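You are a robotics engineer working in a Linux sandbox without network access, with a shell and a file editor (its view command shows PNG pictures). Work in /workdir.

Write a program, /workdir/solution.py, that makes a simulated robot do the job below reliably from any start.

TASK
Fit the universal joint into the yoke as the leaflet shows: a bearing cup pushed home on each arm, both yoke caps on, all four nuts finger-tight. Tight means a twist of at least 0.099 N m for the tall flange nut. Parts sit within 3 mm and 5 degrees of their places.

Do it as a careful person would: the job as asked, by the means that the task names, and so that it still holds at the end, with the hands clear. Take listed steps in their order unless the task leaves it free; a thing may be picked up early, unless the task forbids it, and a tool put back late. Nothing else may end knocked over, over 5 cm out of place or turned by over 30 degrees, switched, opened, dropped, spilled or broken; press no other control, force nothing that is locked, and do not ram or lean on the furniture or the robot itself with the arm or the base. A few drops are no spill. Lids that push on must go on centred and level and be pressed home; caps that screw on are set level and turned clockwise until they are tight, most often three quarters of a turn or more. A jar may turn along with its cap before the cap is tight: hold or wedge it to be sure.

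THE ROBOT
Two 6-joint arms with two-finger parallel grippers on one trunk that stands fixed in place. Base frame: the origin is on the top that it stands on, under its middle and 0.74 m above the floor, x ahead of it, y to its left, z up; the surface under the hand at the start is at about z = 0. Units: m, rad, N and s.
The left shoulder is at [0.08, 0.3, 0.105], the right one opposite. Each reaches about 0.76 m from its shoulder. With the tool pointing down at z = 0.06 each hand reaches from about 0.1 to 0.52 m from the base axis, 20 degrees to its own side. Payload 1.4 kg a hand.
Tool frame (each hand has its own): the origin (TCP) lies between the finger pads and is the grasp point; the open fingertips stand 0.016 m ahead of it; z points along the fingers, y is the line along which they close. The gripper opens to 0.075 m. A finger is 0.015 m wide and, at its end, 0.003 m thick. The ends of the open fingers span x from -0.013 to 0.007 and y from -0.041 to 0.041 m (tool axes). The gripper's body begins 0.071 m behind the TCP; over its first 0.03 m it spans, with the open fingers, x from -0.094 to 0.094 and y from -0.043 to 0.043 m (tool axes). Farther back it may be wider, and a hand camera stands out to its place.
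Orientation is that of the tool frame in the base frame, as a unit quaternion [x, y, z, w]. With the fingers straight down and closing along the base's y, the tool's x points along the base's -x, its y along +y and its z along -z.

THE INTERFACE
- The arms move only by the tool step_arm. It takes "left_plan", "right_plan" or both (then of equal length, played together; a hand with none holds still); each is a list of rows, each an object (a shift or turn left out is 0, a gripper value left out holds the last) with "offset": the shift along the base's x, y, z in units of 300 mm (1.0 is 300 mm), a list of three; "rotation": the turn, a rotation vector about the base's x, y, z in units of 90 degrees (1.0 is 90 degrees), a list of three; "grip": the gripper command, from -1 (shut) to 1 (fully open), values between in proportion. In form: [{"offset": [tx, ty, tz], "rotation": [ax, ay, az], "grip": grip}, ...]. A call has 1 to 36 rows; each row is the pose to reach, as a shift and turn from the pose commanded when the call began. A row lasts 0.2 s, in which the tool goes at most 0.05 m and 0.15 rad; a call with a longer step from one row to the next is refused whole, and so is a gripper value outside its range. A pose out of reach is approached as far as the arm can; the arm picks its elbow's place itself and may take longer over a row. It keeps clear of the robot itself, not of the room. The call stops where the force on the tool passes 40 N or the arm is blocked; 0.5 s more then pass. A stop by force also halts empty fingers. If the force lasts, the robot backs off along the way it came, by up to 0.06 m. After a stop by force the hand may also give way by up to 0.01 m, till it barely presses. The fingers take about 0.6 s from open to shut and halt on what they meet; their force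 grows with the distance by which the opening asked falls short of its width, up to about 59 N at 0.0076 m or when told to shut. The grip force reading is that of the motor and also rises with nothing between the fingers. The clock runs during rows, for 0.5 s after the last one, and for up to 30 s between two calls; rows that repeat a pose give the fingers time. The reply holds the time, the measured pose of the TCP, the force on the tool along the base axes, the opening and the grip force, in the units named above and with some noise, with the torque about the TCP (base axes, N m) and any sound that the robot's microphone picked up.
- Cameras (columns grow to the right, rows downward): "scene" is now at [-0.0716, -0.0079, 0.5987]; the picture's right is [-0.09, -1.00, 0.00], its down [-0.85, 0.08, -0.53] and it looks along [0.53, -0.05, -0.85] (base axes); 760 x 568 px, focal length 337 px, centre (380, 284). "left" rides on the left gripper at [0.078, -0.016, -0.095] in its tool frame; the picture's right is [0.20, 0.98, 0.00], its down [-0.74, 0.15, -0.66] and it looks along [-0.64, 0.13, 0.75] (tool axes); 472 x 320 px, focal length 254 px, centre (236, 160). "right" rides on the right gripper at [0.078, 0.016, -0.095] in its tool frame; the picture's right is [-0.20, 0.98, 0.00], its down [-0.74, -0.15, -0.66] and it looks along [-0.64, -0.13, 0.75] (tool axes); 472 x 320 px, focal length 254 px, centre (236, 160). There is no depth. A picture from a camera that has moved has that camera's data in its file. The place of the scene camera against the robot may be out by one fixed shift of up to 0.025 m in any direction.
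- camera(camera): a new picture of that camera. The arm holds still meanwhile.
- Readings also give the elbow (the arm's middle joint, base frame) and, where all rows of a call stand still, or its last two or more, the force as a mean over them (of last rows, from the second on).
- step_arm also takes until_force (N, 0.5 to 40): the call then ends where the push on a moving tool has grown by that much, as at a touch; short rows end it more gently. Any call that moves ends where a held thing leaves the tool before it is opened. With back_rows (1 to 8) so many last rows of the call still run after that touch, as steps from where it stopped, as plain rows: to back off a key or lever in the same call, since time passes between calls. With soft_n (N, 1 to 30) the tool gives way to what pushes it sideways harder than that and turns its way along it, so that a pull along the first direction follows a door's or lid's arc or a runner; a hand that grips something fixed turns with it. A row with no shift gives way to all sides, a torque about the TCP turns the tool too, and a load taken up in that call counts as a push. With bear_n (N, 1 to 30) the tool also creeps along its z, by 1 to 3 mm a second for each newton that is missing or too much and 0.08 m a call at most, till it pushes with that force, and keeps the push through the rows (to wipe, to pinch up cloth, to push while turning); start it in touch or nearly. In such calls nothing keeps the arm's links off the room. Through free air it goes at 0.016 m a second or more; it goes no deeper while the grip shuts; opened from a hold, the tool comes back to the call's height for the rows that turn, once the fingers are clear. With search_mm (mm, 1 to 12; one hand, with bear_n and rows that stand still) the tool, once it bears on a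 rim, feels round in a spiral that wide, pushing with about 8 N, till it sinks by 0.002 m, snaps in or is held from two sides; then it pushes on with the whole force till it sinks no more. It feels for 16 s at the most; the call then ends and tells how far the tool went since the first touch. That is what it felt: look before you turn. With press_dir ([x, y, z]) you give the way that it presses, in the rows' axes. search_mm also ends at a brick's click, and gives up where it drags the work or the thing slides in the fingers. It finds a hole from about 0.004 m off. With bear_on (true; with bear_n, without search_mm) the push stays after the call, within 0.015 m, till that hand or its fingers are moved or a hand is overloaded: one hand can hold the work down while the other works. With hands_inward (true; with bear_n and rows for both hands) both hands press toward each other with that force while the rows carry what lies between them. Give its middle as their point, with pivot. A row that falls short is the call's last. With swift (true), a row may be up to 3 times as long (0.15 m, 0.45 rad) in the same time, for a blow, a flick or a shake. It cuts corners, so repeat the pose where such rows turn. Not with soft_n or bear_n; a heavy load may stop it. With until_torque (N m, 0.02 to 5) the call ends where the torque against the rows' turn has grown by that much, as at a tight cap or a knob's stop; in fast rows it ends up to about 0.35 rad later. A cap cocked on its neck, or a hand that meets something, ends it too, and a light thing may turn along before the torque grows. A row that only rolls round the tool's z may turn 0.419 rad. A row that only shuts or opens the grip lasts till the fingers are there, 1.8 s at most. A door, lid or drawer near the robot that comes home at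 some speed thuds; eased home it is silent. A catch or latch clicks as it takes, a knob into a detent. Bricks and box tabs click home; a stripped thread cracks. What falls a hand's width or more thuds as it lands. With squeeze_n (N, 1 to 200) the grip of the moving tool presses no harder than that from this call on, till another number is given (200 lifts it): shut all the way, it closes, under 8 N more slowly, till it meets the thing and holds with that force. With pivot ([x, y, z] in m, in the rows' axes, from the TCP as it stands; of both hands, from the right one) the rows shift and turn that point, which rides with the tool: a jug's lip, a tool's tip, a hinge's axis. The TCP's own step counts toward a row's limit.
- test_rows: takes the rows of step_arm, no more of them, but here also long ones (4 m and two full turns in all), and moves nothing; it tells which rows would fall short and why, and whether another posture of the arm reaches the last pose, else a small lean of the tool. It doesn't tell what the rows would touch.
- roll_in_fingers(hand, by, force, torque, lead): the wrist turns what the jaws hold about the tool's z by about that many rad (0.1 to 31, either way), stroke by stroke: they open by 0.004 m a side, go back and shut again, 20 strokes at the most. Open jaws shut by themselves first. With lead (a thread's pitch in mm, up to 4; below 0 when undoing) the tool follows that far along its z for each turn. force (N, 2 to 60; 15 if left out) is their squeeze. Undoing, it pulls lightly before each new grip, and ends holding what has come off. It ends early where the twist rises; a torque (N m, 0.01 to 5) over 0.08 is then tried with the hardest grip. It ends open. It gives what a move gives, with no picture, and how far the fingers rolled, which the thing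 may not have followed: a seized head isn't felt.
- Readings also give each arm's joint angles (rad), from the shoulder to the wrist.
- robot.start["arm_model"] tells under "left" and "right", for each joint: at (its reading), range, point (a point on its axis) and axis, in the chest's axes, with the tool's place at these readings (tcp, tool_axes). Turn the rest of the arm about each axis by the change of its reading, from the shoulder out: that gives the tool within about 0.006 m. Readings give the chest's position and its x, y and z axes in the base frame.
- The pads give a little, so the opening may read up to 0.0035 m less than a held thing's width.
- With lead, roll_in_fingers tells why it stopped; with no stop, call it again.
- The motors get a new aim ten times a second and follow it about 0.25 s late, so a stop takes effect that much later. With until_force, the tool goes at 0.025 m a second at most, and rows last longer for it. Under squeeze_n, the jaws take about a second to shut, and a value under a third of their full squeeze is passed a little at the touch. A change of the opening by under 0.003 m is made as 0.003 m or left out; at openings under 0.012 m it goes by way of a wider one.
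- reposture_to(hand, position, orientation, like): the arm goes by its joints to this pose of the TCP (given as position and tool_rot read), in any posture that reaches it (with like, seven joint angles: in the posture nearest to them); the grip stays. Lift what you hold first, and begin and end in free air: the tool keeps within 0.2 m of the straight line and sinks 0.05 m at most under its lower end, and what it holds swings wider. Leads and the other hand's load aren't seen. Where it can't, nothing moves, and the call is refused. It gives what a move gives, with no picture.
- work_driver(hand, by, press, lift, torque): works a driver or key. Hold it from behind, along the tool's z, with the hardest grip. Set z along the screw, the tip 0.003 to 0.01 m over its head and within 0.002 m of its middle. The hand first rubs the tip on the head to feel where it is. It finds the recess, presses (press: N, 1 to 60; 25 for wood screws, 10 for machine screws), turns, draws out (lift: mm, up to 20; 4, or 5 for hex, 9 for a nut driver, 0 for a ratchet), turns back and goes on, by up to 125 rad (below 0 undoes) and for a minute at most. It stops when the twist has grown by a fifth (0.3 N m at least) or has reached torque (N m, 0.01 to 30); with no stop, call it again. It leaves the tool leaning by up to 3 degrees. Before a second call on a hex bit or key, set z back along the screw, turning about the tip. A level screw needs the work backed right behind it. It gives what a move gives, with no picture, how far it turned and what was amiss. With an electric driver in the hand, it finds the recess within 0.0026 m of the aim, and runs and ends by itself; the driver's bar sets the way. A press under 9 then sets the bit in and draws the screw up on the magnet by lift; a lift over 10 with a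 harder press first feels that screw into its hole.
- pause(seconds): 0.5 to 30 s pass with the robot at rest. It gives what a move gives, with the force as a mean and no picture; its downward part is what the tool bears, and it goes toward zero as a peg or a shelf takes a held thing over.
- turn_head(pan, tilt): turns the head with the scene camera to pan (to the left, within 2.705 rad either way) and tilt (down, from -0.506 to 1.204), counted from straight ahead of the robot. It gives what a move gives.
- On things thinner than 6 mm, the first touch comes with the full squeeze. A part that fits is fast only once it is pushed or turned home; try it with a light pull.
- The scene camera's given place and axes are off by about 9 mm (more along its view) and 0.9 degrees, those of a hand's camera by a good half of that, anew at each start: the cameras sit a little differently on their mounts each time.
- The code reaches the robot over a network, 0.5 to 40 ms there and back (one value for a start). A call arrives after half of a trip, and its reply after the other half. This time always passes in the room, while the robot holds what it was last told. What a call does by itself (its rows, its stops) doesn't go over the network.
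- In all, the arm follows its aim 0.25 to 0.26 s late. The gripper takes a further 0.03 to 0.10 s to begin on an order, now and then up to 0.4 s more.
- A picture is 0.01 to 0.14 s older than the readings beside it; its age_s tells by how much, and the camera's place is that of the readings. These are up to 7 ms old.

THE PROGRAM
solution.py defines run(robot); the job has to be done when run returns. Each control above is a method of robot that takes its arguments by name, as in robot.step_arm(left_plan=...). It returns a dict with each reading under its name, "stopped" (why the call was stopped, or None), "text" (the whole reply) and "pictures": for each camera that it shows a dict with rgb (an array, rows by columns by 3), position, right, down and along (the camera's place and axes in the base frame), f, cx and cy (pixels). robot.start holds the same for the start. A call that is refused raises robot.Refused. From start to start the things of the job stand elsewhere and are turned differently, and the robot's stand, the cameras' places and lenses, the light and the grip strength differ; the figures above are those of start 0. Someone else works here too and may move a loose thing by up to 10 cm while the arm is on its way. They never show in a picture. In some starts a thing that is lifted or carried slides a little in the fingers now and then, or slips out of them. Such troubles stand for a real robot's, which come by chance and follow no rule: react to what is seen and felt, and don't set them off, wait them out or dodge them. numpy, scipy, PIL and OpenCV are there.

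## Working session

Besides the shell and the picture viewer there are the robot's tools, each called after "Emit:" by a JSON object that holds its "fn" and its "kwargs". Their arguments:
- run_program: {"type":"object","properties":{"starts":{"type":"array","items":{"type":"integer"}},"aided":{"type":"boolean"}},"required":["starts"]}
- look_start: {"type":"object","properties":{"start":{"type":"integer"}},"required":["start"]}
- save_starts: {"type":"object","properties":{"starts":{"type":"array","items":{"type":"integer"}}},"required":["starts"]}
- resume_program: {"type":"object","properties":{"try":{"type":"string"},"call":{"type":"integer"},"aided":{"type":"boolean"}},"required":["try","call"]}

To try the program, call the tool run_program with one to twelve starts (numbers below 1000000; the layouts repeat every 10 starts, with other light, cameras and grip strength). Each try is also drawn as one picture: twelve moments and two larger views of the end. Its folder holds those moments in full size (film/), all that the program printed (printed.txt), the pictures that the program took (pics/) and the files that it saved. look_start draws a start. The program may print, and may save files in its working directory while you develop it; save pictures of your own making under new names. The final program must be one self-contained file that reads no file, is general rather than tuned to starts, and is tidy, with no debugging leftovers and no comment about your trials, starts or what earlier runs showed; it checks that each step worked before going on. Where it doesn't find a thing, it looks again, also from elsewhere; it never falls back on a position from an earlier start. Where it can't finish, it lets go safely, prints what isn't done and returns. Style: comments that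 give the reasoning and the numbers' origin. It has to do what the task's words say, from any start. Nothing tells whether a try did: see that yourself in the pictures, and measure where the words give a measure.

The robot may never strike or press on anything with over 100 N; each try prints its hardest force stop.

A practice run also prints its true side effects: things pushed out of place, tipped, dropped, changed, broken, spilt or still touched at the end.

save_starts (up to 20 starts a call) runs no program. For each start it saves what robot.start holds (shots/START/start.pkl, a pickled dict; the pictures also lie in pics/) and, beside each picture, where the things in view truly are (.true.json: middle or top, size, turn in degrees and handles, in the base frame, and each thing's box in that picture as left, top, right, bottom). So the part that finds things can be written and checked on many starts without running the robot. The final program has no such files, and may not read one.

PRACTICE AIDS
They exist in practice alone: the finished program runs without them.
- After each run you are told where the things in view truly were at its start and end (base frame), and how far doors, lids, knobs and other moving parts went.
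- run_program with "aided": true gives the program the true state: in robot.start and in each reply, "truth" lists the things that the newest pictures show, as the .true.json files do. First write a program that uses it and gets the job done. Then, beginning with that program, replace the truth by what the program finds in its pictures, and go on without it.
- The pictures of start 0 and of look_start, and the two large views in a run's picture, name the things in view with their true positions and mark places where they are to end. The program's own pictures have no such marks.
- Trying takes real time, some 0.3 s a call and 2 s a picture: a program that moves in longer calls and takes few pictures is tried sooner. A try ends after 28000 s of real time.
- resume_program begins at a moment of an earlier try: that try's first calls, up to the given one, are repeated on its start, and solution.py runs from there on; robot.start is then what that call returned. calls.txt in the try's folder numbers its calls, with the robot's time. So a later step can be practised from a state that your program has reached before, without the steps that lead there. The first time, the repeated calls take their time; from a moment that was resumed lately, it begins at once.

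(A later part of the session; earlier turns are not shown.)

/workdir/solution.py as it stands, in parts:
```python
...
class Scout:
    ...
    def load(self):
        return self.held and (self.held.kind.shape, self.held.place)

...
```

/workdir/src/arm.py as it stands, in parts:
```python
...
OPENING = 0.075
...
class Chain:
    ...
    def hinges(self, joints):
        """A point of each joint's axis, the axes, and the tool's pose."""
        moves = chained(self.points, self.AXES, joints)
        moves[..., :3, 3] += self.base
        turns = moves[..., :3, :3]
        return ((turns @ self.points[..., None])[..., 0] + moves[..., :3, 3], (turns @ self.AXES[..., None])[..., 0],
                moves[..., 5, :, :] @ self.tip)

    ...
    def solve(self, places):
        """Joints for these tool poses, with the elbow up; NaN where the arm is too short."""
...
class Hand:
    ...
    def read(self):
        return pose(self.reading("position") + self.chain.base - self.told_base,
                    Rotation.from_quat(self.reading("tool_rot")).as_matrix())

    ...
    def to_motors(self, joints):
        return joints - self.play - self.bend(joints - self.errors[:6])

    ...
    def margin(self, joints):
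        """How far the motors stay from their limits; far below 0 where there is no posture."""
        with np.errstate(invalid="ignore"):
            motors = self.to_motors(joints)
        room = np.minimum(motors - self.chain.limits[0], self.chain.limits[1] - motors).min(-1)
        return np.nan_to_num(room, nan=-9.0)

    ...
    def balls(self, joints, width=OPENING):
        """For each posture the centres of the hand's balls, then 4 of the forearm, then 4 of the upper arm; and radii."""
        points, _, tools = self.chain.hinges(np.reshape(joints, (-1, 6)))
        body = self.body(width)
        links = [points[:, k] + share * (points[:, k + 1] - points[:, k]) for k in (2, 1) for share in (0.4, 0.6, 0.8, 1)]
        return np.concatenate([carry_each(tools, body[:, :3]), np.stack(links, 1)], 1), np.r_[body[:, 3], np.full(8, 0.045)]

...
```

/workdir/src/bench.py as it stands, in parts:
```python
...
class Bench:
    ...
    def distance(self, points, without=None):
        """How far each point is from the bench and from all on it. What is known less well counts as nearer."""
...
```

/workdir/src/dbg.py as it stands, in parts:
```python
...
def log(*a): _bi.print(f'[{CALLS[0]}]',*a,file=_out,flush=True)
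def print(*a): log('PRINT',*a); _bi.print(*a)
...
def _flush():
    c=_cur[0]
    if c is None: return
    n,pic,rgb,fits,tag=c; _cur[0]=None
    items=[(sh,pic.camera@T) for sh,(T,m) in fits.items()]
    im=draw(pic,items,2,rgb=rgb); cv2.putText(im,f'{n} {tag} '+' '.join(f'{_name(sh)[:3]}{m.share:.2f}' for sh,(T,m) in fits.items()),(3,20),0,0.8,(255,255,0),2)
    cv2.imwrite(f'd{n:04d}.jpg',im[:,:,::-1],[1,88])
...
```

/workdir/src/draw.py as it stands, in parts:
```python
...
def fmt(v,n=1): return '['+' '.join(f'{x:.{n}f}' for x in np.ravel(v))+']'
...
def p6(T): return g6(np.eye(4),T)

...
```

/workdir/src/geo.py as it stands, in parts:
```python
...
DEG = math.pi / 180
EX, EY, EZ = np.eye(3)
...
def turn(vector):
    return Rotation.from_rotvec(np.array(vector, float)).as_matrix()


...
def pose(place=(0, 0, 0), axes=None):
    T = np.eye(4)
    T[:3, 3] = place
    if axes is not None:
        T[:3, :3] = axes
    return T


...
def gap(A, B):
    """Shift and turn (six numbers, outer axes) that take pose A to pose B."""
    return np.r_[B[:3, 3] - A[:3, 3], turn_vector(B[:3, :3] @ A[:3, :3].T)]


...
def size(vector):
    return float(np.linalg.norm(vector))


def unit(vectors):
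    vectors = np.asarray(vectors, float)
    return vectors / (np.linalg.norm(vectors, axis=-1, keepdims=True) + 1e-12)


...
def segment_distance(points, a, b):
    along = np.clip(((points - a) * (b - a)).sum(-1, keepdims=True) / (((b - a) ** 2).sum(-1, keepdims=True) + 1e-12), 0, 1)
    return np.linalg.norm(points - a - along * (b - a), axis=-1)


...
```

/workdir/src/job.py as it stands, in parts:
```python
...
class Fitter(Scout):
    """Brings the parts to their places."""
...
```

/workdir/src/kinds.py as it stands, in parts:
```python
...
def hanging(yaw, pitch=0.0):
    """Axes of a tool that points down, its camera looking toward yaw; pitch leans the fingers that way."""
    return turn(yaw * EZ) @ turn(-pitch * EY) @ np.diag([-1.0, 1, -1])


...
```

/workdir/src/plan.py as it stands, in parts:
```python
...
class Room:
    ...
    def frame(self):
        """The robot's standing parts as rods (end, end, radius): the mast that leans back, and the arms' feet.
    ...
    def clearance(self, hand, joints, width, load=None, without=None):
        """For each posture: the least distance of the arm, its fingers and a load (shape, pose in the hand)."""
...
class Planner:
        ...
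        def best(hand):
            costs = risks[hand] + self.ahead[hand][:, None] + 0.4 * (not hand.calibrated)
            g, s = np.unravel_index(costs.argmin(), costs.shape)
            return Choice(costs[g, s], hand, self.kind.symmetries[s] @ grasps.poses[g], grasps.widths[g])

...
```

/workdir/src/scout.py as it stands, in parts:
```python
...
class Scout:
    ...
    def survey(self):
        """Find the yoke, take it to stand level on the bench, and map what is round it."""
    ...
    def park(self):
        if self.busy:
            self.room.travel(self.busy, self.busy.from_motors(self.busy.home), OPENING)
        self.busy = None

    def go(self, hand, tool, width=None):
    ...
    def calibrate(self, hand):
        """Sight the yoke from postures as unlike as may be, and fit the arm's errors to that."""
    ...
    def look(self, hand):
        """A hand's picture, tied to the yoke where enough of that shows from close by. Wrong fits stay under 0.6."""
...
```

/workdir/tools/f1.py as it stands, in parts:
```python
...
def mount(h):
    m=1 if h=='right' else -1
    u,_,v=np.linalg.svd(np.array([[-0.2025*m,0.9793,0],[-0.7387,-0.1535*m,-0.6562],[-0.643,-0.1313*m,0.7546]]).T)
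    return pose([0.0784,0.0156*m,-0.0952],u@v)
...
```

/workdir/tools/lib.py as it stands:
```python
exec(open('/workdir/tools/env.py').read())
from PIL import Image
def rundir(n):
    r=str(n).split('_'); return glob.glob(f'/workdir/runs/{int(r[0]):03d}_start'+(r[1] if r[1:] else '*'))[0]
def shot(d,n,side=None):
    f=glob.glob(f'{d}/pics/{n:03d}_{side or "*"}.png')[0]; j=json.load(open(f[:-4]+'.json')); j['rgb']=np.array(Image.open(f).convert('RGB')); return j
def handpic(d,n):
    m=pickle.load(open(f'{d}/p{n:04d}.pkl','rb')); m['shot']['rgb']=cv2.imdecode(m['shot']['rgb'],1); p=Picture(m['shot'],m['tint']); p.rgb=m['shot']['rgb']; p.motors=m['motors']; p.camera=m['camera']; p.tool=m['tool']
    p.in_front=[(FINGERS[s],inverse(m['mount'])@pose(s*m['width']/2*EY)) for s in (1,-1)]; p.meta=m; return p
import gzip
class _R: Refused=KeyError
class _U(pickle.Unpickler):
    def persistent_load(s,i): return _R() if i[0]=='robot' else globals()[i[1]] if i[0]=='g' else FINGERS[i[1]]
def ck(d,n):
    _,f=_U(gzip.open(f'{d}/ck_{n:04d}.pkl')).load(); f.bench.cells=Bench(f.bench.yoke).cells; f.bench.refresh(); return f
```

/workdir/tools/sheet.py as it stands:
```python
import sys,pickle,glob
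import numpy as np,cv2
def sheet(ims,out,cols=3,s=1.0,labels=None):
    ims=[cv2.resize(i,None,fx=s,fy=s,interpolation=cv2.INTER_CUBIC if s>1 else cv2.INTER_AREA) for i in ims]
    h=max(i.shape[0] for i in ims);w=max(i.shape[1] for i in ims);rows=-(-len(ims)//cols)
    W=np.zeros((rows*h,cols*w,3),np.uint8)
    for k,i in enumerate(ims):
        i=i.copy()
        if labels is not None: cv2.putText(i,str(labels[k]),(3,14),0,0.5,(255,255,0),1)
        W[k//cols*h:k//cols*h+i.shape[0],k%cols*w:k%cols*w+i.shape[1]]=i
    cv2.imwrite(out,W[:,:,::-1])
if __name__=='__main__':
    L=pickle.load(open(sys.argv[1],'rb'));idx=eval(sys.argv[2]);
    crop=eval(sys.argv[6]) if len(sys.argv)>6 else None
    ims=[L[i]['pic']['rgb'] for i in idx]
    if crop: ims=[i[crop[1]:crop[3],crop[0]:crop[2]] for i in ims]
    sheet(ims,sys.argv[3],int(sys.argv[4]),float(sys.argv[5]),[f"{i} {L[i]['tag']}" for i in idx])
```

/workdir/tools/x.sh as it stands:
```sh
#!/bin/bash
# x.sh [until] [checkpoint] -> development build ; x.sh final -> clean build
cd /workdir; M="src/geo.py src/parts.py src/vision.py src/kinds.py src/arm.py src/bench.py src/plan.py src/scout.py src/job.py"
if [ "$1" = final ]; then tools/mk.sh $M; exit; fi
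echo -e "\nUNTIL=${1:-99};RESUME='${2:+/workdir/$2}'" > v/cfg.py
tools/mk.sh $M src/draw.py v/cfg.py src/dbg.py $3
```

```bash
cd /workdir; cat tools/env.py; cat src/draw.py; cat > tools/t40.py <<'E'
exec(open('/workdir/tools/lib.py').read())
d=rundir('35_13'); f=ck(d,686); h=f.hands[1]
print('cal',h.calibrated,'errors',fmt(h.errors/DEG),'q',fmt(h.joints/DEG),'motors',fmt(h.motors/DEG),'place',p6(h.place),'read',p6(h.read),'base',h.chain.base,h.told_base)
pts,ax,tool=h.chain.hinges(h.joints); print(pts.round(3))
print('elbow read',f.link.now['left_elbow'],f.link.now['left_joint angles'], f.link.now['left_ft_force'])
(c,),r=h.balls(h.joints,0.03)
print(np.c_[c*1e3,r*1e3,(f.bench.distance(c)-r)*1e3].round(0))
for a,b,rad in f.room.frame(): print(a,b,rad,((segment_distance(c,a,b)-rad-r)[:-4].min()*1e3).round(1),(segment_distance(c,a,b)-rad-r)[:-4].argmin())
print(f.room.clearance(h,h.joints,0.03))
print('limits',h.chain.limits/DEG)
E
python3 tools/t40.py
```

```text
import sys,pickle,json,time,glob;sys.path.insert(0,'/workdir/tools')
from sheet import sheet
import os
for _m in ('geo','parts','vision','kinds','arm','bench','plan','scout','job','draw'):
    if os.path.exists(f'/workdir/src/{_m}.py'): exec(compile(open(f'/workdir/src/{_m}.py').read(),f'/workdir/src/{_m}.py','exec'))
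np.set_printoptions(linewidth=200,suppress=True)


import pickle as _pk
def draw(pic,items,s=3,crop=None,rgb=None):
    im=cv2.resize(np.clip(pic.smooth,0,255).astype(np.uint8) if rgb is None else rgb,None,fx=s,fy=s,interpolation=cv2.INTER_CUBIC)
    cols=[(255,0,255),(0,255,255),(255,255,0),(255,80,0),(0,255,0)]
    for k,(shape,T) in enumerate(items):
        w,q,pixels,normals=pic.trace(shape,T,items[:k]+items[k+1:])
        for p,n in zip(pixels,normals):
            t=n[::-1]*[1,-1]*0.7
            a,b=((p+0.5-t)*s-0.5)*16,((p+0.5+t)*s-0.5)*16
            cv2.line(im,tuple(int(v) for v in a),tuple(int(v) for v in b),cols[k%5],1,cv2.LINE_AA,4)
    if crop: im=im[int(crop[1]*s):int(crop[3]*s),int(crop[0]*s):int(crop[2]*s)]
    return im
SC=np.array([1e3]*3+[180/np.pi]*3)
def fmt(v,n=1): return '['+' '.join(f'{x:.{n}f}' for x in np.ravel(v))+']'
def g6(A,B): return fmt(gap(A,B)*SC)
def p6(T): return g6(np.eye(4),T)

def mapimg(b,s=2):
    pal=np.array([(0,0,0),(40,140,60),(200,160,90),(40,60,200),(255,0,255),(255,255,0)],np.uint8)
    im=pal[b.labels];im[b.walls]=im[b.walls]//2+110
    im=cv2.resize(im,None,fx=s,fy=s,interpolation=cv2.INTER_NEAREST)
    for sh,T in b.assembly()+b.leaflet+[(t.kind.shape,t.place) for t in b.loose]:
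        for c,_ in sh.pieces[:1 if sh is YOKE else 99]:
            p=((carry(T,c)[:,:2]-MAP_CORNER)/CELL+0.5)*s
            cv2.polylines(im,[cv2.convexHull(p[:,::-1].round().astype(np.int32))],True,(255,255,255),1)
    return im[::-1,::-1].copy()
cal True errors [0.1 1.2 -0.5 -1.3 -0.2 -6.4 -0.0 -1.1 0.3 -0.9 -0.0 0.0] q [-96.3 0.2 125.2 73.1 -1.1 2.6] motors [-96.3 -0.8 125.6 74.3 -0.9 9.0] place [60.5 182.3 62.1 -127.0 -108.3 -20.8] read [65.3 187.5 65.7 -131.8 -100.2 -20.1] base [0.07051807 0.31976953 0.        ] [0.06 0.3  0.  ]
[[0.071 0.32  0.064]
 [0.068 0.3   0.105]
 [0.068 0.299 0.369]
 [0.043 0.066 0.276]
 [0.045 0.089 0.206]
 [0.045 0.089 0.206]]
elbow read [0.0578, 0.284, 0.369] [1.682, -0.014, 0.0, 2.192, 1.297, 1.587, -0.157] [8.4, -2.9, 4.5]
[[ 14.  89. 102.  14.  65.]
 [ 45.  84. 103.  14.  66.]
 [ 75.  79. 103.  14.  69.]
 [ 20. 124. 114.  14.  83.]
 [ 50. 119. 115.  14.  82.]
 [ 81. 114. 115.  14.  86.]
 [ 26. 162. 127.  14.  93.]
 [ 56. 157. 127.  14.  92.]
 [ 87. 152. 127.  14.  96.]
 [ 19. 110.  99.  13.  74.]
 [ 77. 101.  99.  13.  76.]
 [ 24. 140. 109.  13.  77.]
 [ 82. 131. 110.  13.  80.]
 [ 28. 166. 118.  13.  85.]
 [ 86. 157. 118.  13.  88.]
 [ 49. 110. 143.  36.  90.]
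 [ 47.  99. 176.  36. 119.]
 [ 45.  88. 209.  36. 149.]
 [ 43.  77. 243.  36. 180.]
 [ 51. 165. 183.  11. 156.]
 [ 50. 201. 189.  11. 134.]
 [ 49. 236. 195.  20.  88.]
 [ 58. 206. 332.  45.  97.]
 [ 53. 159. 313.  45. 140.]
 [ 48. 113. 295.  45. 187.]
 [ 43.  66. 276.  45. 204.]
 [ 68. 300. 210.  45.  30.]
 [ 68. 299. 263.  45.  30.]
 [ 68. 299. 316.  45.  30.]
 [ 68. 299. 369.  45.  30.]]
[ 0.02219193  0.01166187 -0.01      ] [0.02219193 0.01166187 0.015     ] 0.066 35.5 1
[0.02819193 0.01166187 0.082     ] [-0.01280807  0.01166187  0.162     ] 0.034 27.9 1
[-0.08880807  0.01166187  0.        ] [-0.10980807  0.01166187  0.7       ] 0.092 12.8 25
[ 0.08819193 -0.36433813  0.042     ] [ 0.08819193 -0.21233813  0.042     ] 0.043000000000000003 240.6 2
[ 0.08219193 -0.28833813  0.06      ] [ 0.08219193 -0.28833813  0.105     ] 0.05 300.4 25
[0.07651807 0.24376953 0.042     ] [0.07651807 0.39576953 0.042     ] 0.043000000000000003 59.9 14
[0.07051807 0.31976953 0.06      ] [0.07051807 0.31976953 0.105     ] 0.05 55.2 21
[0.00856919]
limits [[-173.00002258  -88.0000148    20.05352283  -88.0000148   -88.00022526 -118.00008495]
 [ 148.0001551   118.00008495  175.00021824   88.0000148    87.99980434  118.00008495]]
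```

View /workdir/runs/035_start13/m0682.png

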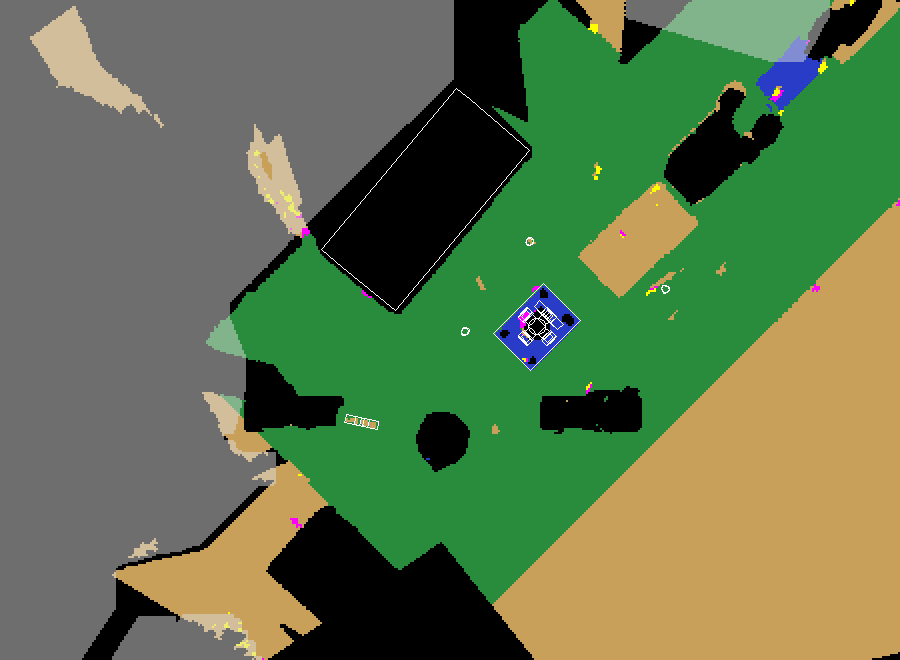

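View /workdir/runs/035_start13/film/00_0s.png

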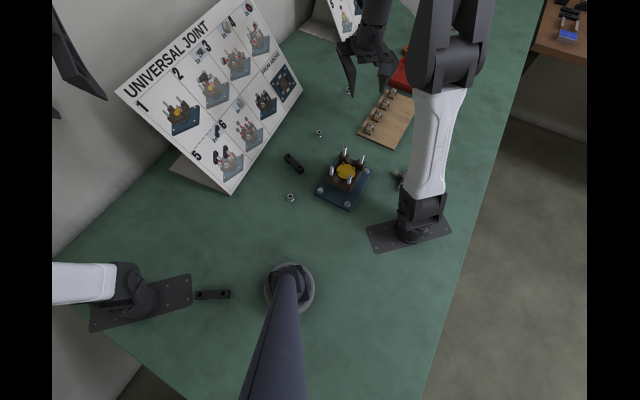

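```bash
cd /workdir; cat > tools/t41.py <<'E'
exec(open('/workdir/tools/lib.py').read())
# pictures that show the mast at height 0.2..0.3
res=[]
for d in sorted(glob.glob('/workdir/runs/03[1-5]*')):
    for fn in sorted(glob.glob(d+'/p0*.pkl')):
        m=pickle.load(open(fn,'rb'))
        if 'shot' not in m: continue
        s=m['shot']; R=np.array([s['right'],s['down'],s['along']]); 
        zs=np.linspace(0.0,0.35,15); P=np.c_[-0.15*zs,0*zs,zs]
        q=(P-s['position'])@R.T; u=q[:,:2]/q[:,2:]*s['f']+[s['cx'],s['cy']]
        ok=(q[:,2]>0)&(u[:,0]>30)&(u[:,0]<440)&(u[:,1]>0)&(u[:,1]<200)
        if ok.any(): res.append((zs[ok].max(),ok.sum(),fn,np.round(s['position'],2)))
res.sort(key=lambda r:-r[0])
for r in res[:25]: print(r)
E
python3 tools/t41.py; ls tools; grep -ln "test_rows" tools/* runs/*/solution.py
```

```text
(np.float64(0.15), np.int64(7), '/workdir/runs/035_start12/p0931.pkl', array([ 0.01, -0.17,  0.22]))
(np.float64(0.12499999999999999), np.int64(6), '/workdir/runs/035_start12/p0986.pkl', array([ 0.06, -0.16,  0.22]))
(np.float64(0.09999999999999999), np.int64(5), '/workdir/runs/035_start10/p0396.pkl', array([ 0.26, -0.19,  0.21]))
(np.float64(0.09999999999999999), np.int64(5), '/workdir/runs/035_start10/p0420.pkl', array([ 0.26, -0.19,  0.19]))
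(np.float64(0.09999999999999999), np.int64(5), '/workdir/runs/035_start10/p0422.pkl', array([ 0.26, -0.19,  0.19]))
(np.float64(0.075), np.int64(4), '/workdir/runs/031_start4/p0338.pkl', array([ 0.16, -0.07,  0.13]))
(np.float64(0.075), np.int64(4), '/workdir/runs/031_start4/p0349.pkl', array([ 0.16, -0.08,  0.13]))
(np.float64(0.075), np.int64(4), '/workdir/runs/035_start10/p0398.pkl', array([ 0.26, -0.19,  0.19]))
(np.float64(0.075), np.int64(4), '/workdir/runs/035_start10/p0400.pkl', array([ 0.26, -0.19,  0.19]))
(np.float64(0.075), np.int64(4), '/workdir/runs/035_start10/p0402.pkl', array([ 0.26, -0.19,  0.19]))
(np.float64(0.075), np.int64(4), '/workdir/runs/035_start10/p0404.pkl', array([ 0.27, -0.19,  0.18]))
(np.float64(0.075), np.int64(4), '/workdir/runs/035_start10/p0406.pkl', array([ 0.26, -0.19,  0.18]))
(np.float64(0.075), np.int64(4), '/workdir/runs/035_start10/p0408.pkl', array([ 0.26, -0.19,  0.18]))
(np.float64(0.075), np.int64(4), '/workdir/runs/035_start10/p0410.pkl', array([ 0.27, -0.19,  0.18]))
(np.float64(0.075), np.int64(4), '/workdir/runs/035_start10/p0412.pkl', array([ 0.26, -0.19,  0.18]))
(np.float64(0.075), np.int64(4), '/workdir/runs/035_start10/p0414.pkl', array([ 0.27, -0.19,  0.18]))
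(np.float64(0.075), np.int64(4), '/workdir/runs/035_start10/p0416.pkl', array([ 0.27, -0.19,  0.17]))
(np.float64(0.075), np.int64(4), '/workdir/runs/035_start10/p0418.pkl', array([ 0.27, -0.19,  0.17]))
(np.float64(0.075), np.int64(4), '/workdir/runs/035_start10/p0424.pkl', array([ 0.26, -0.19,  0.19]))
(np.float64(0.075), np.int64(4), '/workdir/runs/035_start10/p0426.pkl', array([ 0.26, -0.19,  0.19]))
(np.float64(0.075), np.int64(4), '/workdir/runs/035_start10/p0428.pkl', array([ 0.26, -0.19,  0.18]))
(np.float64(0.075), np.int64(4), '/workdir/runs/035_start10/p0430.pkl', array([ 0.26, -0.19,  0.18]))
(np.float64(0.075), np.int64(4), '/workdir/runs/035_start13/p0546.pkl', array([ 0.09, -0.16,  0.15]))
(np.float64(0.075), np.int64(4), '/workdir/runs/035_start13/p0556.pkl', array([ 0.09, -0.16,  0.15]))
(np.float64(0.049999999999999996), np.int64(3), '/workdir/runs/031_start4/p0268.pkl', array([-0.05, -0.2 ,  0.14]))
ba.py
c1.py
crop.py
ds.py
env.py
f1.py
f2.py
lg.sh
lib.py
mk.sh
p1.py
raw.py
sets.py
sheet.py
sub.py
t1.py
t10.py
t11.py
t12.py
t13.py
t14.py
t15.py
t16.py
t17.py
t18.py
t19.py
t2.py
t20.py
t21.py
t22.py
t23.py
t24.py
t25.py
t26.py
t27.py
t28.py
t29.py
t3.py
t30.py
t31.py
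t4.py
t40.py
t41.py
t5.py
t6.py
t7.py
t8.py
t9.py
tri.py
x.sh
y1.py
y2.py
runs/003_start7/solution.py
runs/032_start4/solution.py
runs/032_start9/solution.py
```

```bash
cd /workdir; cat tools/p1.py; cat tools/raw.py | head -20; python3 tools/raw.py '35_12:931,986' 2 1.5
```

```text
exec(open('tools/ba.py').read())
import inspect
def spider(hr=18,ht=12,hc=2.5,hc2=2.5,nr=9,nl=24.5,ar=7.5,al=38.5,ch=1.3,ch2=1.3):
    s=Shape();s.rod((0,0,-ht+hc2),(0,0,ht-hc2),hr,sides=16);s.rod((0,0,ht-hc2),(0,0,ht),hr,hr-hc,sides=16)
    s.ring((0,0,ht),EZ,hr-hc,32,0.5);s.ring((0,0,ht-hc2),EZ,hr,32);s.ring((0,0,hc2-ht),EZ,hr,24,0.5)
    for d in(EX,-EX,EY,-EY):
        s.rod(d*12,d*nl,nr);s.rod(d*nl,d*(al-ch2),ar);s.flanks(d*(hr-1),d*nl,nr,3);s.flanks(d*nl,d*(al-ch2),ar,5)
        s.ring(d*nl,d,nr,16,0.5);s.ring(d*nl,d,ar,16);s.ring(d*(al-ch2),d,ar,14,0.5);s.ring(d*al,d,ar-ch,14)
    return s
def cap(L=33,W=8,H=19,R=14,Rz=0,hx=23,hr=4.75):
    s=Shape();s.block((-L,L),(-W,W),(Rz+R,H))
    for a in(1,-1):
        s.block((a*R,a*L),(-W,W),(0,H));s.solid([(a*x,y,z) for y in(-W,W) for x,z in((0,Rz+R),(R,Rz+R),(R,Rz+0.42*R))])
        s.line((-L,a*W,H),(L,a*W,H),24);s.ring((a*hx,0,H),EZ,hr,16);s.ring((0,a*W,Rz),EY,R,16,arc=(190,350))
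        for z in(0,H):s.line((a*L,-W,z),(a*L,W,z),6)
        for b in(1,-1):s.line((a*L,b*W,0),(a*L,b*W,H),6);s.line((a*R,b*W,0),(a*L,b*W,0),6)
    return s
def cup(R=13.5,L=8.5,sr=13,sl=6,ch=1):
    s=Shape();s.rod((-L+ch,0,0),(sl,0,0),R,sides=20);s.rod((sl,0,0),(L,0,0),sr,sides=20)
    s.flanks((-L+ch,0,0),(sl,0,0),R,7);s.ring((-L+ch,0,0),EX,R,36);s.ring((-L,0,0),EX,R-ch,36,0.5);s.ring((sl,0,0),EX,R,36);s.ring((L,0,0),EX,sr,36)
    return s
def nut(A=6.5,H=13,fr=8,ft=1.5,hr=3.6):
    s=Shape();s.rod((0,0,0),(0,0,ft),fr);c=[A/math.cos(30*DEG)*np.array([math.cos(k*60*DEG),math.sin(k*60*DEG),0]) for k in range(7)]
    s.solid([p+z*EZ for p in c for z in(ft,H)]);s.ring((0,0,H),EZ,hr,16);s.ring((0,0,0),EZ,fr,24);s.ring((0,0,ft),EZ,fr,24,0.5)
    for a,b in zip(c,c[1:]):s.line(a+H*EZ,b+H*EZ,4);s.line(a+ft*EZ,a+H*EZ,4,0.5);s.line(a+ft*EZ,b+ft*EZ,3,0.5)
    return s
def defaults(f):return {k:v.default for k,v in inspect.signature(f).parameters.items()}
if __name__=='__main__':
  L=pickle.load(open('runs/004_start7/log.pkl','rb'));ims=[]
  mt={'right':None}
  for f,idx,W,fixed,yaws in((spider,range(39,44),pose([0.194,0.236,0.012],turn([0,0,-70*DEG])),('al','ht'),(0,)),(cap,range(44,49),pose([0.34,0.368,0],turn([0,0,77*DEG])),('L',),(0,)),(cup,range(19,30),pose([0.219,-0.288,0.022],turn([0,0,-5*DEG])),('R',),(0,)),(nut,range(30,33),pose([0.303,-0.163,0],turn([0,0,-79*DEG])),('fr','H'),range(0,60,10))):
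    P=defaults(f);S=f(**P);views=[]
    for i in idx:
        pic=Picture(L[i]['pic']);T0=inverse(pic.told)@W
        sc,T=max((shift_search(pic,[(S,np.eye(4))],pose(T0[:3,3]*(k-1))@T0@spin([0,0,y*DEG]),22) for k in(0.96,1,1.04) for y in yaws),key=lambda r:r[0])
        T,inl=fit(pic,S,T,reaches=(4,3,3,2,2),prior=(0.005,0.03));print(f.__name__,i,round(sc,2),round(inl,2),(gap(W,pic.told@T)*[1e3,1e3,1e3,57.3,57.3,57.3]).round(1))
        views.append(dict(pic=pic,T=T))
    free=[k for k in P if k not in fixed];P=ba(f,P,free,views,reach=3,verbose=False);P=ba(f,P,free,views,reach=2)
    S=f(**P)
    for v in (views[0],views[len(views)//2],views[-1]):
        c=v['pic'].project(v['T'][:3,3]).astype(int);r=80 if f in(spider,cap) else 40;c=np.maximum(c,r)
        ims.append(draw(v['pic'],[(S,v['T'],(),(255,0,255))],200//r,(c[0]-r,c[1]-r,c[0]+r,c[1]+r)))
  sheet(ims,'v/a.png',3)
exec(open('/workdir/tools/lib.py').read())
# raw.py 'run:n,n;run:n' cols scale crop
ims=[];lab=[];c=eval(sys.argv[4])
for part in sys.argv[1].split(';'):
    r,ns=part.split(':'); d=rundir(r)
    for n in eval('['+ns+']'):
        p=handpic(d,n); ims.append(cv2.resize(p.rgb[c[1]:c[3],c[0]:c[2]],None,fx=float(sys.argv[3]),fy=float(sys.argv[3]),interpolation=cv2.INTER_CUBIC)); lab.append(f'{r}:{n}')
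sheet(ims,'/workdir/v/a.png',int(sys.argv[2]),1,lab)Traceback (most recent call last):
  File "/workdir/tools/raw.py", line 3, in <module>
    ims=[];lab=[];c=eval(sys.argv[4])
                         ~~~~~~~~^^^
IndexError: list index out of range
```

View /workdir/v/a.png

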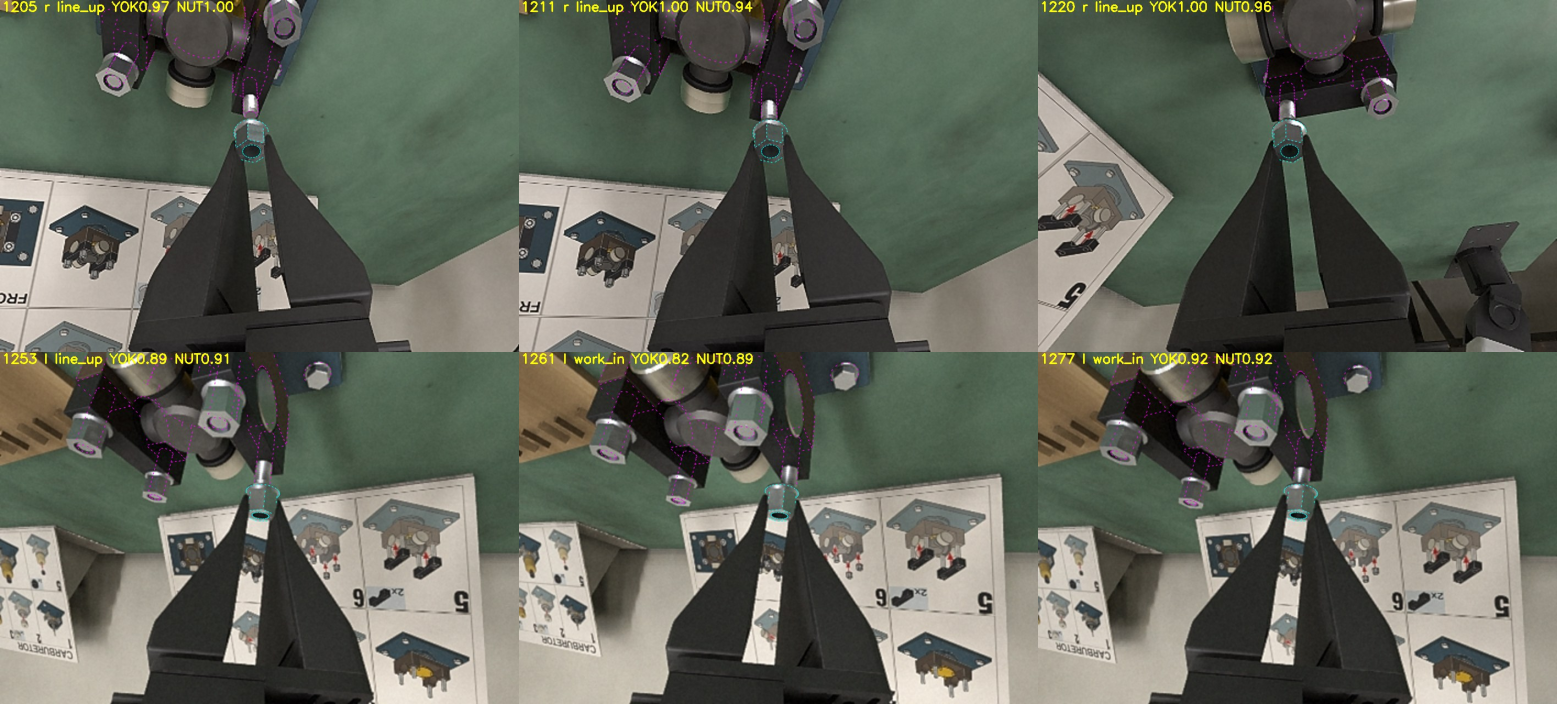

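```bash
cd /workdir; grep -n "test_rows" -B25 -A25 runs/032_start4/solution.py | tail -70; ls runs/032_start4 runs/032_start9 | head -30; grep -l "032" tools/*.py; cat tools/mk.sh
```

```text
2257-    f=Fitter(robot); f.survey(); h=f.hands[0]; f.calibrate(h); yoke=f.bench.yoke
2258-    rng=np.random.default_rng(1); data=[]
2259-    tools,costs,_=f.views(h,carry(yoke,0.05*EZ),(0.17,))
2260-    f.go(h,tools[costs.argmin()],OPENING); q0=h.joints; h.aim=h.motors
2261-    for k in range(70):
2262-        if k%2==0: step=rng.normal(size=6)*np.r_[np.full(3,1.6*MM),np.full(3,0.4*DEG)]*rng.choice([0.5,1,2]); 
2263-        else: step=step+rng.normal(size=6)*np.r_[np.full(3,0.8*MM),np.full(3,0.2*DEG)]
2264-        q=h.chain.solve(nudged(h.chain.tool(q0),step))
2265-        h.run([q,q],pressing=True)
2266-        p=h.look(); m=p.fit(single(YOKE),yoke,yoke,belief(5,2),reaches=(8,6,4,3,2,2))
2267-        data.append(dict(aim=h.aim,motors=h.motors,tool=yoke@inverse(m.place)@p.tool,share=m.share,seen=inverse(p.camera)@m.place))
2268-    _pk.dump(dict(data=data,errors=h.errors,mount=h.mount,yoke=yoke,chain=h.chain.__dict__),open('play.pkl','wb'))
2269-    rows=[]
2270-    for hand in f.hands:
2271-        n=0
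2272-        while n<170:
2273-            T=pose((rng.uniform(-0.1,0.45),rng.uniform(-0.45,0.45),rng.uniform(0.01,0.14)),hanging(rng.uniform(-3.14,3.14),rng.uniform(-0.9,0.9))@turn(rng.normal()*0.2*EX))
2274-            q=hand.chain.solve(T)
2275-            if hand.margin(q)<0.05: continue
2276-            c=own(f.room,hand,q)[0]
2277-            if not -0.035<c.min()<0.012: continue
2278-            if c.argmin()==6 and rng.random()<0.6: continue
2279-            path=hand.joints+(q-hand.joints)*(1-np.linspace(1,0,37)[1:,None]**1.7)
2280-            here=hand.chain.tool(hand.motors)
2281-            plan=[{"offset":(s[:3]/0.3).tolist(),"rotation":(s[3:]/(math.pi/2)).tolist(),"grip":1.0} for s in (gap(here,t) for t in hand.chain.tool(hand.to_motors(path)))]
2282:            try: r=robot.test_rows(**{hand.side+'_plan':plan})
2283-            except robot.Refused as e: log('refused',e); n+=1; continue
2284-            n+=1; rows.append(dict(side=hand.side,motors=hand.to_motors(path),joints=path,own=own(f.room,hand,path),text=r['text']))
2285-            if n<4: log(r['text'])
2286-        if hand is h: f.park()
2287-    _pk.dump(dict(rows=rows,mounts=[x.mount for x in f.hands],chains=[x.chain.__dict__ for x in f.hands],stand=[x.motors for x in f.hands]),open('own.pkl','wb'))
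2288-  except Exception: print(_tb.format_exc())
runs/032_start4:
calls.txt
d0006.jpg
d0008.jpg
d0010.jpg
d0012.jpg
d0014.jpg
d0016.jpg
d0019.jpg
d0021.jpg
d0023.jpg
d0025.jpg
d0027.jpg
d0029.jpg
d0031.jpg
d0033.jpg
d0035.jpg
d0037.jpg
d0039.jpg
d0041.jpg
d0043.jpg
d0045.jpg
d0047.jpg
d0049.jpg
d0051.jpg
d0053.jpg
d0055.jpg
d0057.jpg
d0059.jpg
d0061.jpg
tools/t4.py
#!/bin/bash
# mk.sh a.py b.py ... -> solution.py
cat "$@" > /workdir/solution.py; python3 -m py_compile /workdir/solution.py
```

```bash
cd /workdir; cat > v/e1.py <<'E'
def run(robot):
  try:
    f=Fitter(robot); f.survey(); h=f.hands[0]; f.calibrate(h); yoke=f.bench.yoke
    rng=np.random.default_rng(1); used=[]
    for target in [(-0.03,0,0.2),(-0.03,0,0.3),(-0.05,0,0.35),(-0.03,0,0.15),(-0.05,0,0.45),(0.15,0.3,0.33),(0.25,0.3,0.33)]:
        ray=h.mount[:3,:3]@unit([0,-math.tan(10*DEG),1]); best=None
        for k in range(1500):
            R=hanging(rng.uniform(-3.14,3.14),rng.uniform(0.3,1.5))@turn(rng.normal()*0.3*EX); d=rng.uniform(0.3,0.42)
            T=pose(np.array(target)-R@(h.mount[:3,3]+ray*d),R); q=h.chain.solve(T)
            if h.margin(q)<0.1 or f.room.clearance(h,q,OPENING)[0]<0.04: continue
            e=(T@h.mount)[:3,3]; c=min([size((e-u)[:2]) for u in used]+[0.3])-0.3*abs((R@ray)[2])
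            if best is None or c>best[0]: best=(c,T,e)
        if best is None: log('none',target); continue
        used.append(best[2]); f.go(h,best[1],OPENING); h.look(); log(target,best[2])
    f.park()
    rows=[]
    for hand in f.hands:
        n=0
        while n<200:
            s=-np.sign(hand.chain.base[1])
            q=np.array([s*rng.uniform(55,125),rng.uniform(-40,50),rng.uniform(70,150),rng.uniform(30,85),rng.normal()*20,rng.uniform(-110,110)])*DEG
            T=hand.chain.tool(q)
            if hand.margin(q)<0.05 or not 0.02<T[2,3]<0.2 or T[2,2]>-0.5: continue
            (c,),r=hand.balls(q); z=c[:-4,2]; d=(np.hypot(c[:-4,0]+0.15*z,c[:-4,1])-r[:-4]).min()
            if not -0.01<d<0.05: continue
            mid=q.copy(); mid[0]=s*30*DEG
            path=np.vstack([np.linspace(hand.joints,mid,4)[1:],mid+(q-mid)*(1-np.linspace(1,0,34)[1:,None]**1.3)])
            here=hand.chain.tool(hand.motors)
            plan=[{"offset":(s[:3]/0.3).tolist(),"rotation":(s[3:]/(math.pi/2)).tolist(),"grip":1.0} for s in (gap(here,t) for t in hand.chain.tool(hand.to_motors(path)))]
            try: r=robot.test_rows(**{hand.side+'_plan':plan})
            except robot.Refused as e: log('refused',e); n+=1; continue
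            n+=1; rows.append(dict(side=hand.side,motors=hand.to_motors(path),joints=path,text=r['text']))
            if n<6: log(r['text'])
    _pk.dump(dict(rows=rows,mounts=[x.mount for x in f.hands],chains=[x.chain.__dict__ for x in f.hands],stand=[x.motors for x in f.hands]),open('own.pkl','wb'))
    _flush()
  except Exception: print(_tb.format_exc())
E
tools/x.sh 99 "" v/e1.py; cat tools/t4.py | head -60
```

```text
exec(open('tools/env.py').read());exec(open('src/xa.py').read())
class R: pass
LAY={}
for i in range(10):
    Ys=[]
    for j in range(4):
        st=pickle.load(open(f'shots/{i+10*j}/start.pkl','rb'));pic=Picture(st['pictures']['scene'])
        tr=json.load(open(glob.glob(f'shots/{i+10*j}/pics/*scene*.true.json')[0]))['things']
        try:Y,sc,sh=find_yoke(pic)
        except Exception as e: print(i,j,'fail');continue
        d=[np.array(t['centre'])-pic.on_level([(t['box'][0]+t['box'][2])/2-.5,(t['box'][1]+t['box'][3])/2-.5],t['centre'][2]) for t in tr if 'box' in t and t['name'].split()[-1] in('nut','cup','spider','cap')]
        Ys.append(np.r_[Y[:2,3]+np.median(d,0)[:2],wrap(yaw_of(Y)+1.3,math.pi)-1.3,sc,sh])
    y=np.median(Ys,0);Y=flat(y,0,y[2]);LAY[i]=Y
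    r=R();r.start=st;L=Link(r);h=Hand(L,'right');l=Hand(L,'left');room=Room([h]);room.things=[(YOKE,Y)]+[(LEAFLET,true_pose(t)) for t in tr if 'joint leaflet' in t['name']]
    b=bearing(h,Y[:3,3]);print(i,fmt(y[:2]*1e3,0),round(y[2]/DEG),'r',round(size((Y[:3,3]-h.chain.base)[:2]),3),'bearing',round(b/DEG),'scores',fmt(np.array(Ys)[:,3],2))
    for k in range(4):
        seat=Y@AX@spin(k*math.pi/2*EZ)@pose([0.0322,0,0],turn(math.pi*EZ));ok=[]
        for inside,p in [(True,p) for p in(-5,0,15,30)]+[(False,p) for p in(0,15,30,37,44)]:
            A=cup_grasp(p,inside,below=3.5);q=h.chain.solve([seat@pose([-d*MM,0,0])@A for d in(10,30)])
            if h.margin(q).min()>0.05: ok.append(f"{'in' if inside else 'out'}{p}:{room.clearance(h,q,0.027).min()*1e3:.0f}")
        print('    ','saddle' if k%2==0 else 'free  ',round(wrap(y[2]+k*math.pi/2-b)/DEG),*ok)
pickle.dump(LAY,open('v/lay.pkl','wb'))
```

Emit:
{"fn": "run_program", "kwargs": {"starts": [4], "aided": true}}

```text
start 4: the program ran to its end; ended at 70 s after 424 calls; force stops 0; side effects: none; picture: runs/036_start4/film.png
truly, at the start (base frame, m): new joint spider middle [0.175, 0.176, 0.012], turned -137.0 degrees; bearing cup middle [0.263, -0.201, 0.022], turned -90.0 degrees; bearing cup middle [0.263, -0.257, 0.022], turned -90.0 degrees; bearing cup middle [0.263, -0.313, 0.022], turned -90.0 degrees; bearing cup middle [0.262, -0.369, 0.022], turned -90.0 degrees; yoke cap middle [0.222, 0.08, 0.01], turned 173.0 degrees; yoke cap middle [0.413, 0.262, 0.01], turned -24.0 degrees; tall flange nut middle [0.142, -0.447, 0.007], turned -141.0 degrees; tall flange nut middle [0.365, -0.203, 0.007], turned 70.0 degrees; tall flange nut middle [0.389, -0.002, 0.007], turned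 126.0 degrees; tall flange nut middle [0.161, -0.052, 0.007], turned 172.0 degrees; joint parts board middle [0.231, -0.285, 0.008], turned -90.0 degrees; universal joint leaflet middle [0.535, -0.06, 0.133], turned -90.0 degrees; scrap tray middle [0.275, -0.51, 0.015], turned -90.0 degrees; brown float middle [0.325, -0.64, 0.01], turned -90.0 degrees; new float middle [0.235, -0.64, 0.01], turned -90.0 degrees
truly, at the end (base frame, m): new joint spider middle [0.175, 0.176, 0.012], turned -137.0 degrees; bearing cup middle [0.263, -0.201, 0.022], turned -90.0 degrees; bearing cup middle [0.263, -0.257, 0.022], turned -90.0 degrees; bearing cup middle [0.263, -0.313, 0.022], turned -90.0 degrees; bearing cup middle [0.262, -0.369, 0.022], turned -90.0 degrees; yoke cap middle [0.222, 0.08, 0.01], turned 173.0 degrees; yoke cap middle [0.413, 0.262, 0.01], turned -24.0 degrees; tall flange nut middle [0.142, -0.447, 0.007], turned -141.0 degrees; tall flange nut middle [0.365, -0.203, 0.007], turned 70.0 degrees; tall flange nut middle [0.389, -0.002, 0.007], turned 126.0 degrees; tall flange nut middle [0.161, -0.052, 0.007], turned 172.0 degrees; joint parts board middle [0.231, -0.285, 0.008], turned -90.0 degrees; scrap tray middle [0.275, -0.51, 0.015], turned -90.0 degrees; brown float middle [0.325, -0.64, 0.01], turned -90.0 degrees; universal joint leaflet middle [0.535, -0.06, 0.133], turned -90.0 degrees; new float middle [0.235, -0.64, 0.01], turned -90.0 degrees
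```

```bash
cd /workdir; grep -v "fit\|travel" runs/036_start4/log.txt | cut -c1-330 | tail -42; ls runs/036_start4/p0*.pkl; python3 tools/raw.py "36_4:$(ls runs/036_start4/p0*.pkl | tail -7 | sed 's/.*p0*\([0-9]*\).pkl/\1/' | paste -sd,)" 3 1.1 '(0,0,472,320)'
```

```text
[0] > survey t=0.0 real=0
[5] < survey [277.1 -32.1 0.0 0.0 0.0 -88.9] leaflet [532.0 -44.0 0.0 0.0 0.0 -90.0]
[5] > calibrate right t=7.9 real=11
[5] > park t=7.9 real=11
[17] < calibrate errors [0.6 -0.1 0.2 -0.6 0.6 -1.1 0.0 -0.2 0.8 1.1 -0.0 0.0] base [2.4 10.8 0.0] true [2.1 12.9 0.0] mount [-3.5 0.9 2.2 -0.1 0.1 -0.2] 0.97
[17] none (-0.03, 0, 0.2)
[17] none (-0.03, 0, 0.3)
[17] none (-0.05, 0, 0.35)
[19] (-0.03, 0, 0.15) [ 0.06258562 -0.28396941  0.25719363]
[19] none (-0.05, 0, 0.45)
[21] (0.15, 0.3, 0.33) [ 0.24276252 -0.0156791   0.31324378]
[23] (0.25, 0.3, 0.33) [ 0.0424483  -0.06354984  0.31501011]
[23] > park t=49.5 real=68
[24] right hand would fall short: row 22, 23, 24, 25, 26, 27, 28, 29, 30, 31, 32, 33, 34, 35, 36 (row 22: the arm would meet the robot's body; short by 0.005 m and 0.017 rad; no clear posture reaches the last pose from here)
[24] right hand would fall short: row 29, 30, 31, 32, 33, 34, 35, 36 (row 29: the arm would meet the robot's body; short by 0.012 m and 0.035 rad; no clear posture reaches the last pose from here; it does with the tool turned by [-0.07, -0.244, -0.087] rad about the base axes)
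[24] right hand would fall short: row 17, 18, 19, 20, 21, 22, 23, 24, 25, 26, 27, 28, 29, 30, 31, 32, 33, 34, 35, 36 (row 17: joint 6 at its end (1 is at the shoulder); short by 0.004 m and 1.937 rad; another posture of the arm reaches the last pose)
[24] right hand would fall short: row 22, 23, 24, 25, 26, 27, 28, 29, 30, 31, 32, 33, 34, 35, 36 (row 22: the arm would meet the robot's body; short by 0.005 m and 0.017 rad; no clear posture reaches the last pose from here; it does with the tool turned by [0.367, -0.279, -0.262] rad about the base axes)
[24] right hand would fall short: row 22, 23, 24, 25, 26, 27, 28, 29, 30, 31, 32, 33, 34, 35, 36 (row 22: the arm would meet the robot's body; short by 0.006 m and 0.017 rad; another posture of the arm reaches the last pose)
[24] left hand would fall short: row 23, 24, 25, 26, 27, 28, 29, 30, 31, 32, 33, 34, 35, 36 (row 23: the arm would meet the robot's body; short by 0.005 m and 0.017 rad; no clear posture reaches the last pose from here; it does with the tool turned by [-0.087, -0.244, 0.017] rad about the base axes)
[24] every row is in reach
[24] every row is in reach
[24] left hand would fall short: row 24, 25, 26, 27, 28, 29, 30, 31, 32, 33, 34, 35, 36 (row 24: joint 4 at its end (1 is at the shoulder); short by 0.008 m and 3.526 rad; no clear posture reaches the last pose from here)
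[24] left hand would fall short: row 31, 32, 33, 34, 35, 36 (row 31: the arm would meet the robot's body; short by 0.006 m and 0.017 rad; no clear posture reaches the last pose from here)
runs/036_start4/p0007.pkl
runs/036_start4/p0009.pkl
runs/036_start4/p0011.pkl
runs/036_start4/p0013.pkl
runs/036_start4/p0015.pkl
runs/036_start4/p0017.pkl
runs/036_start4/p0019.pkl
runs/036_start4/p0021.pkl
runs/036_start4/p0023.pkl
```

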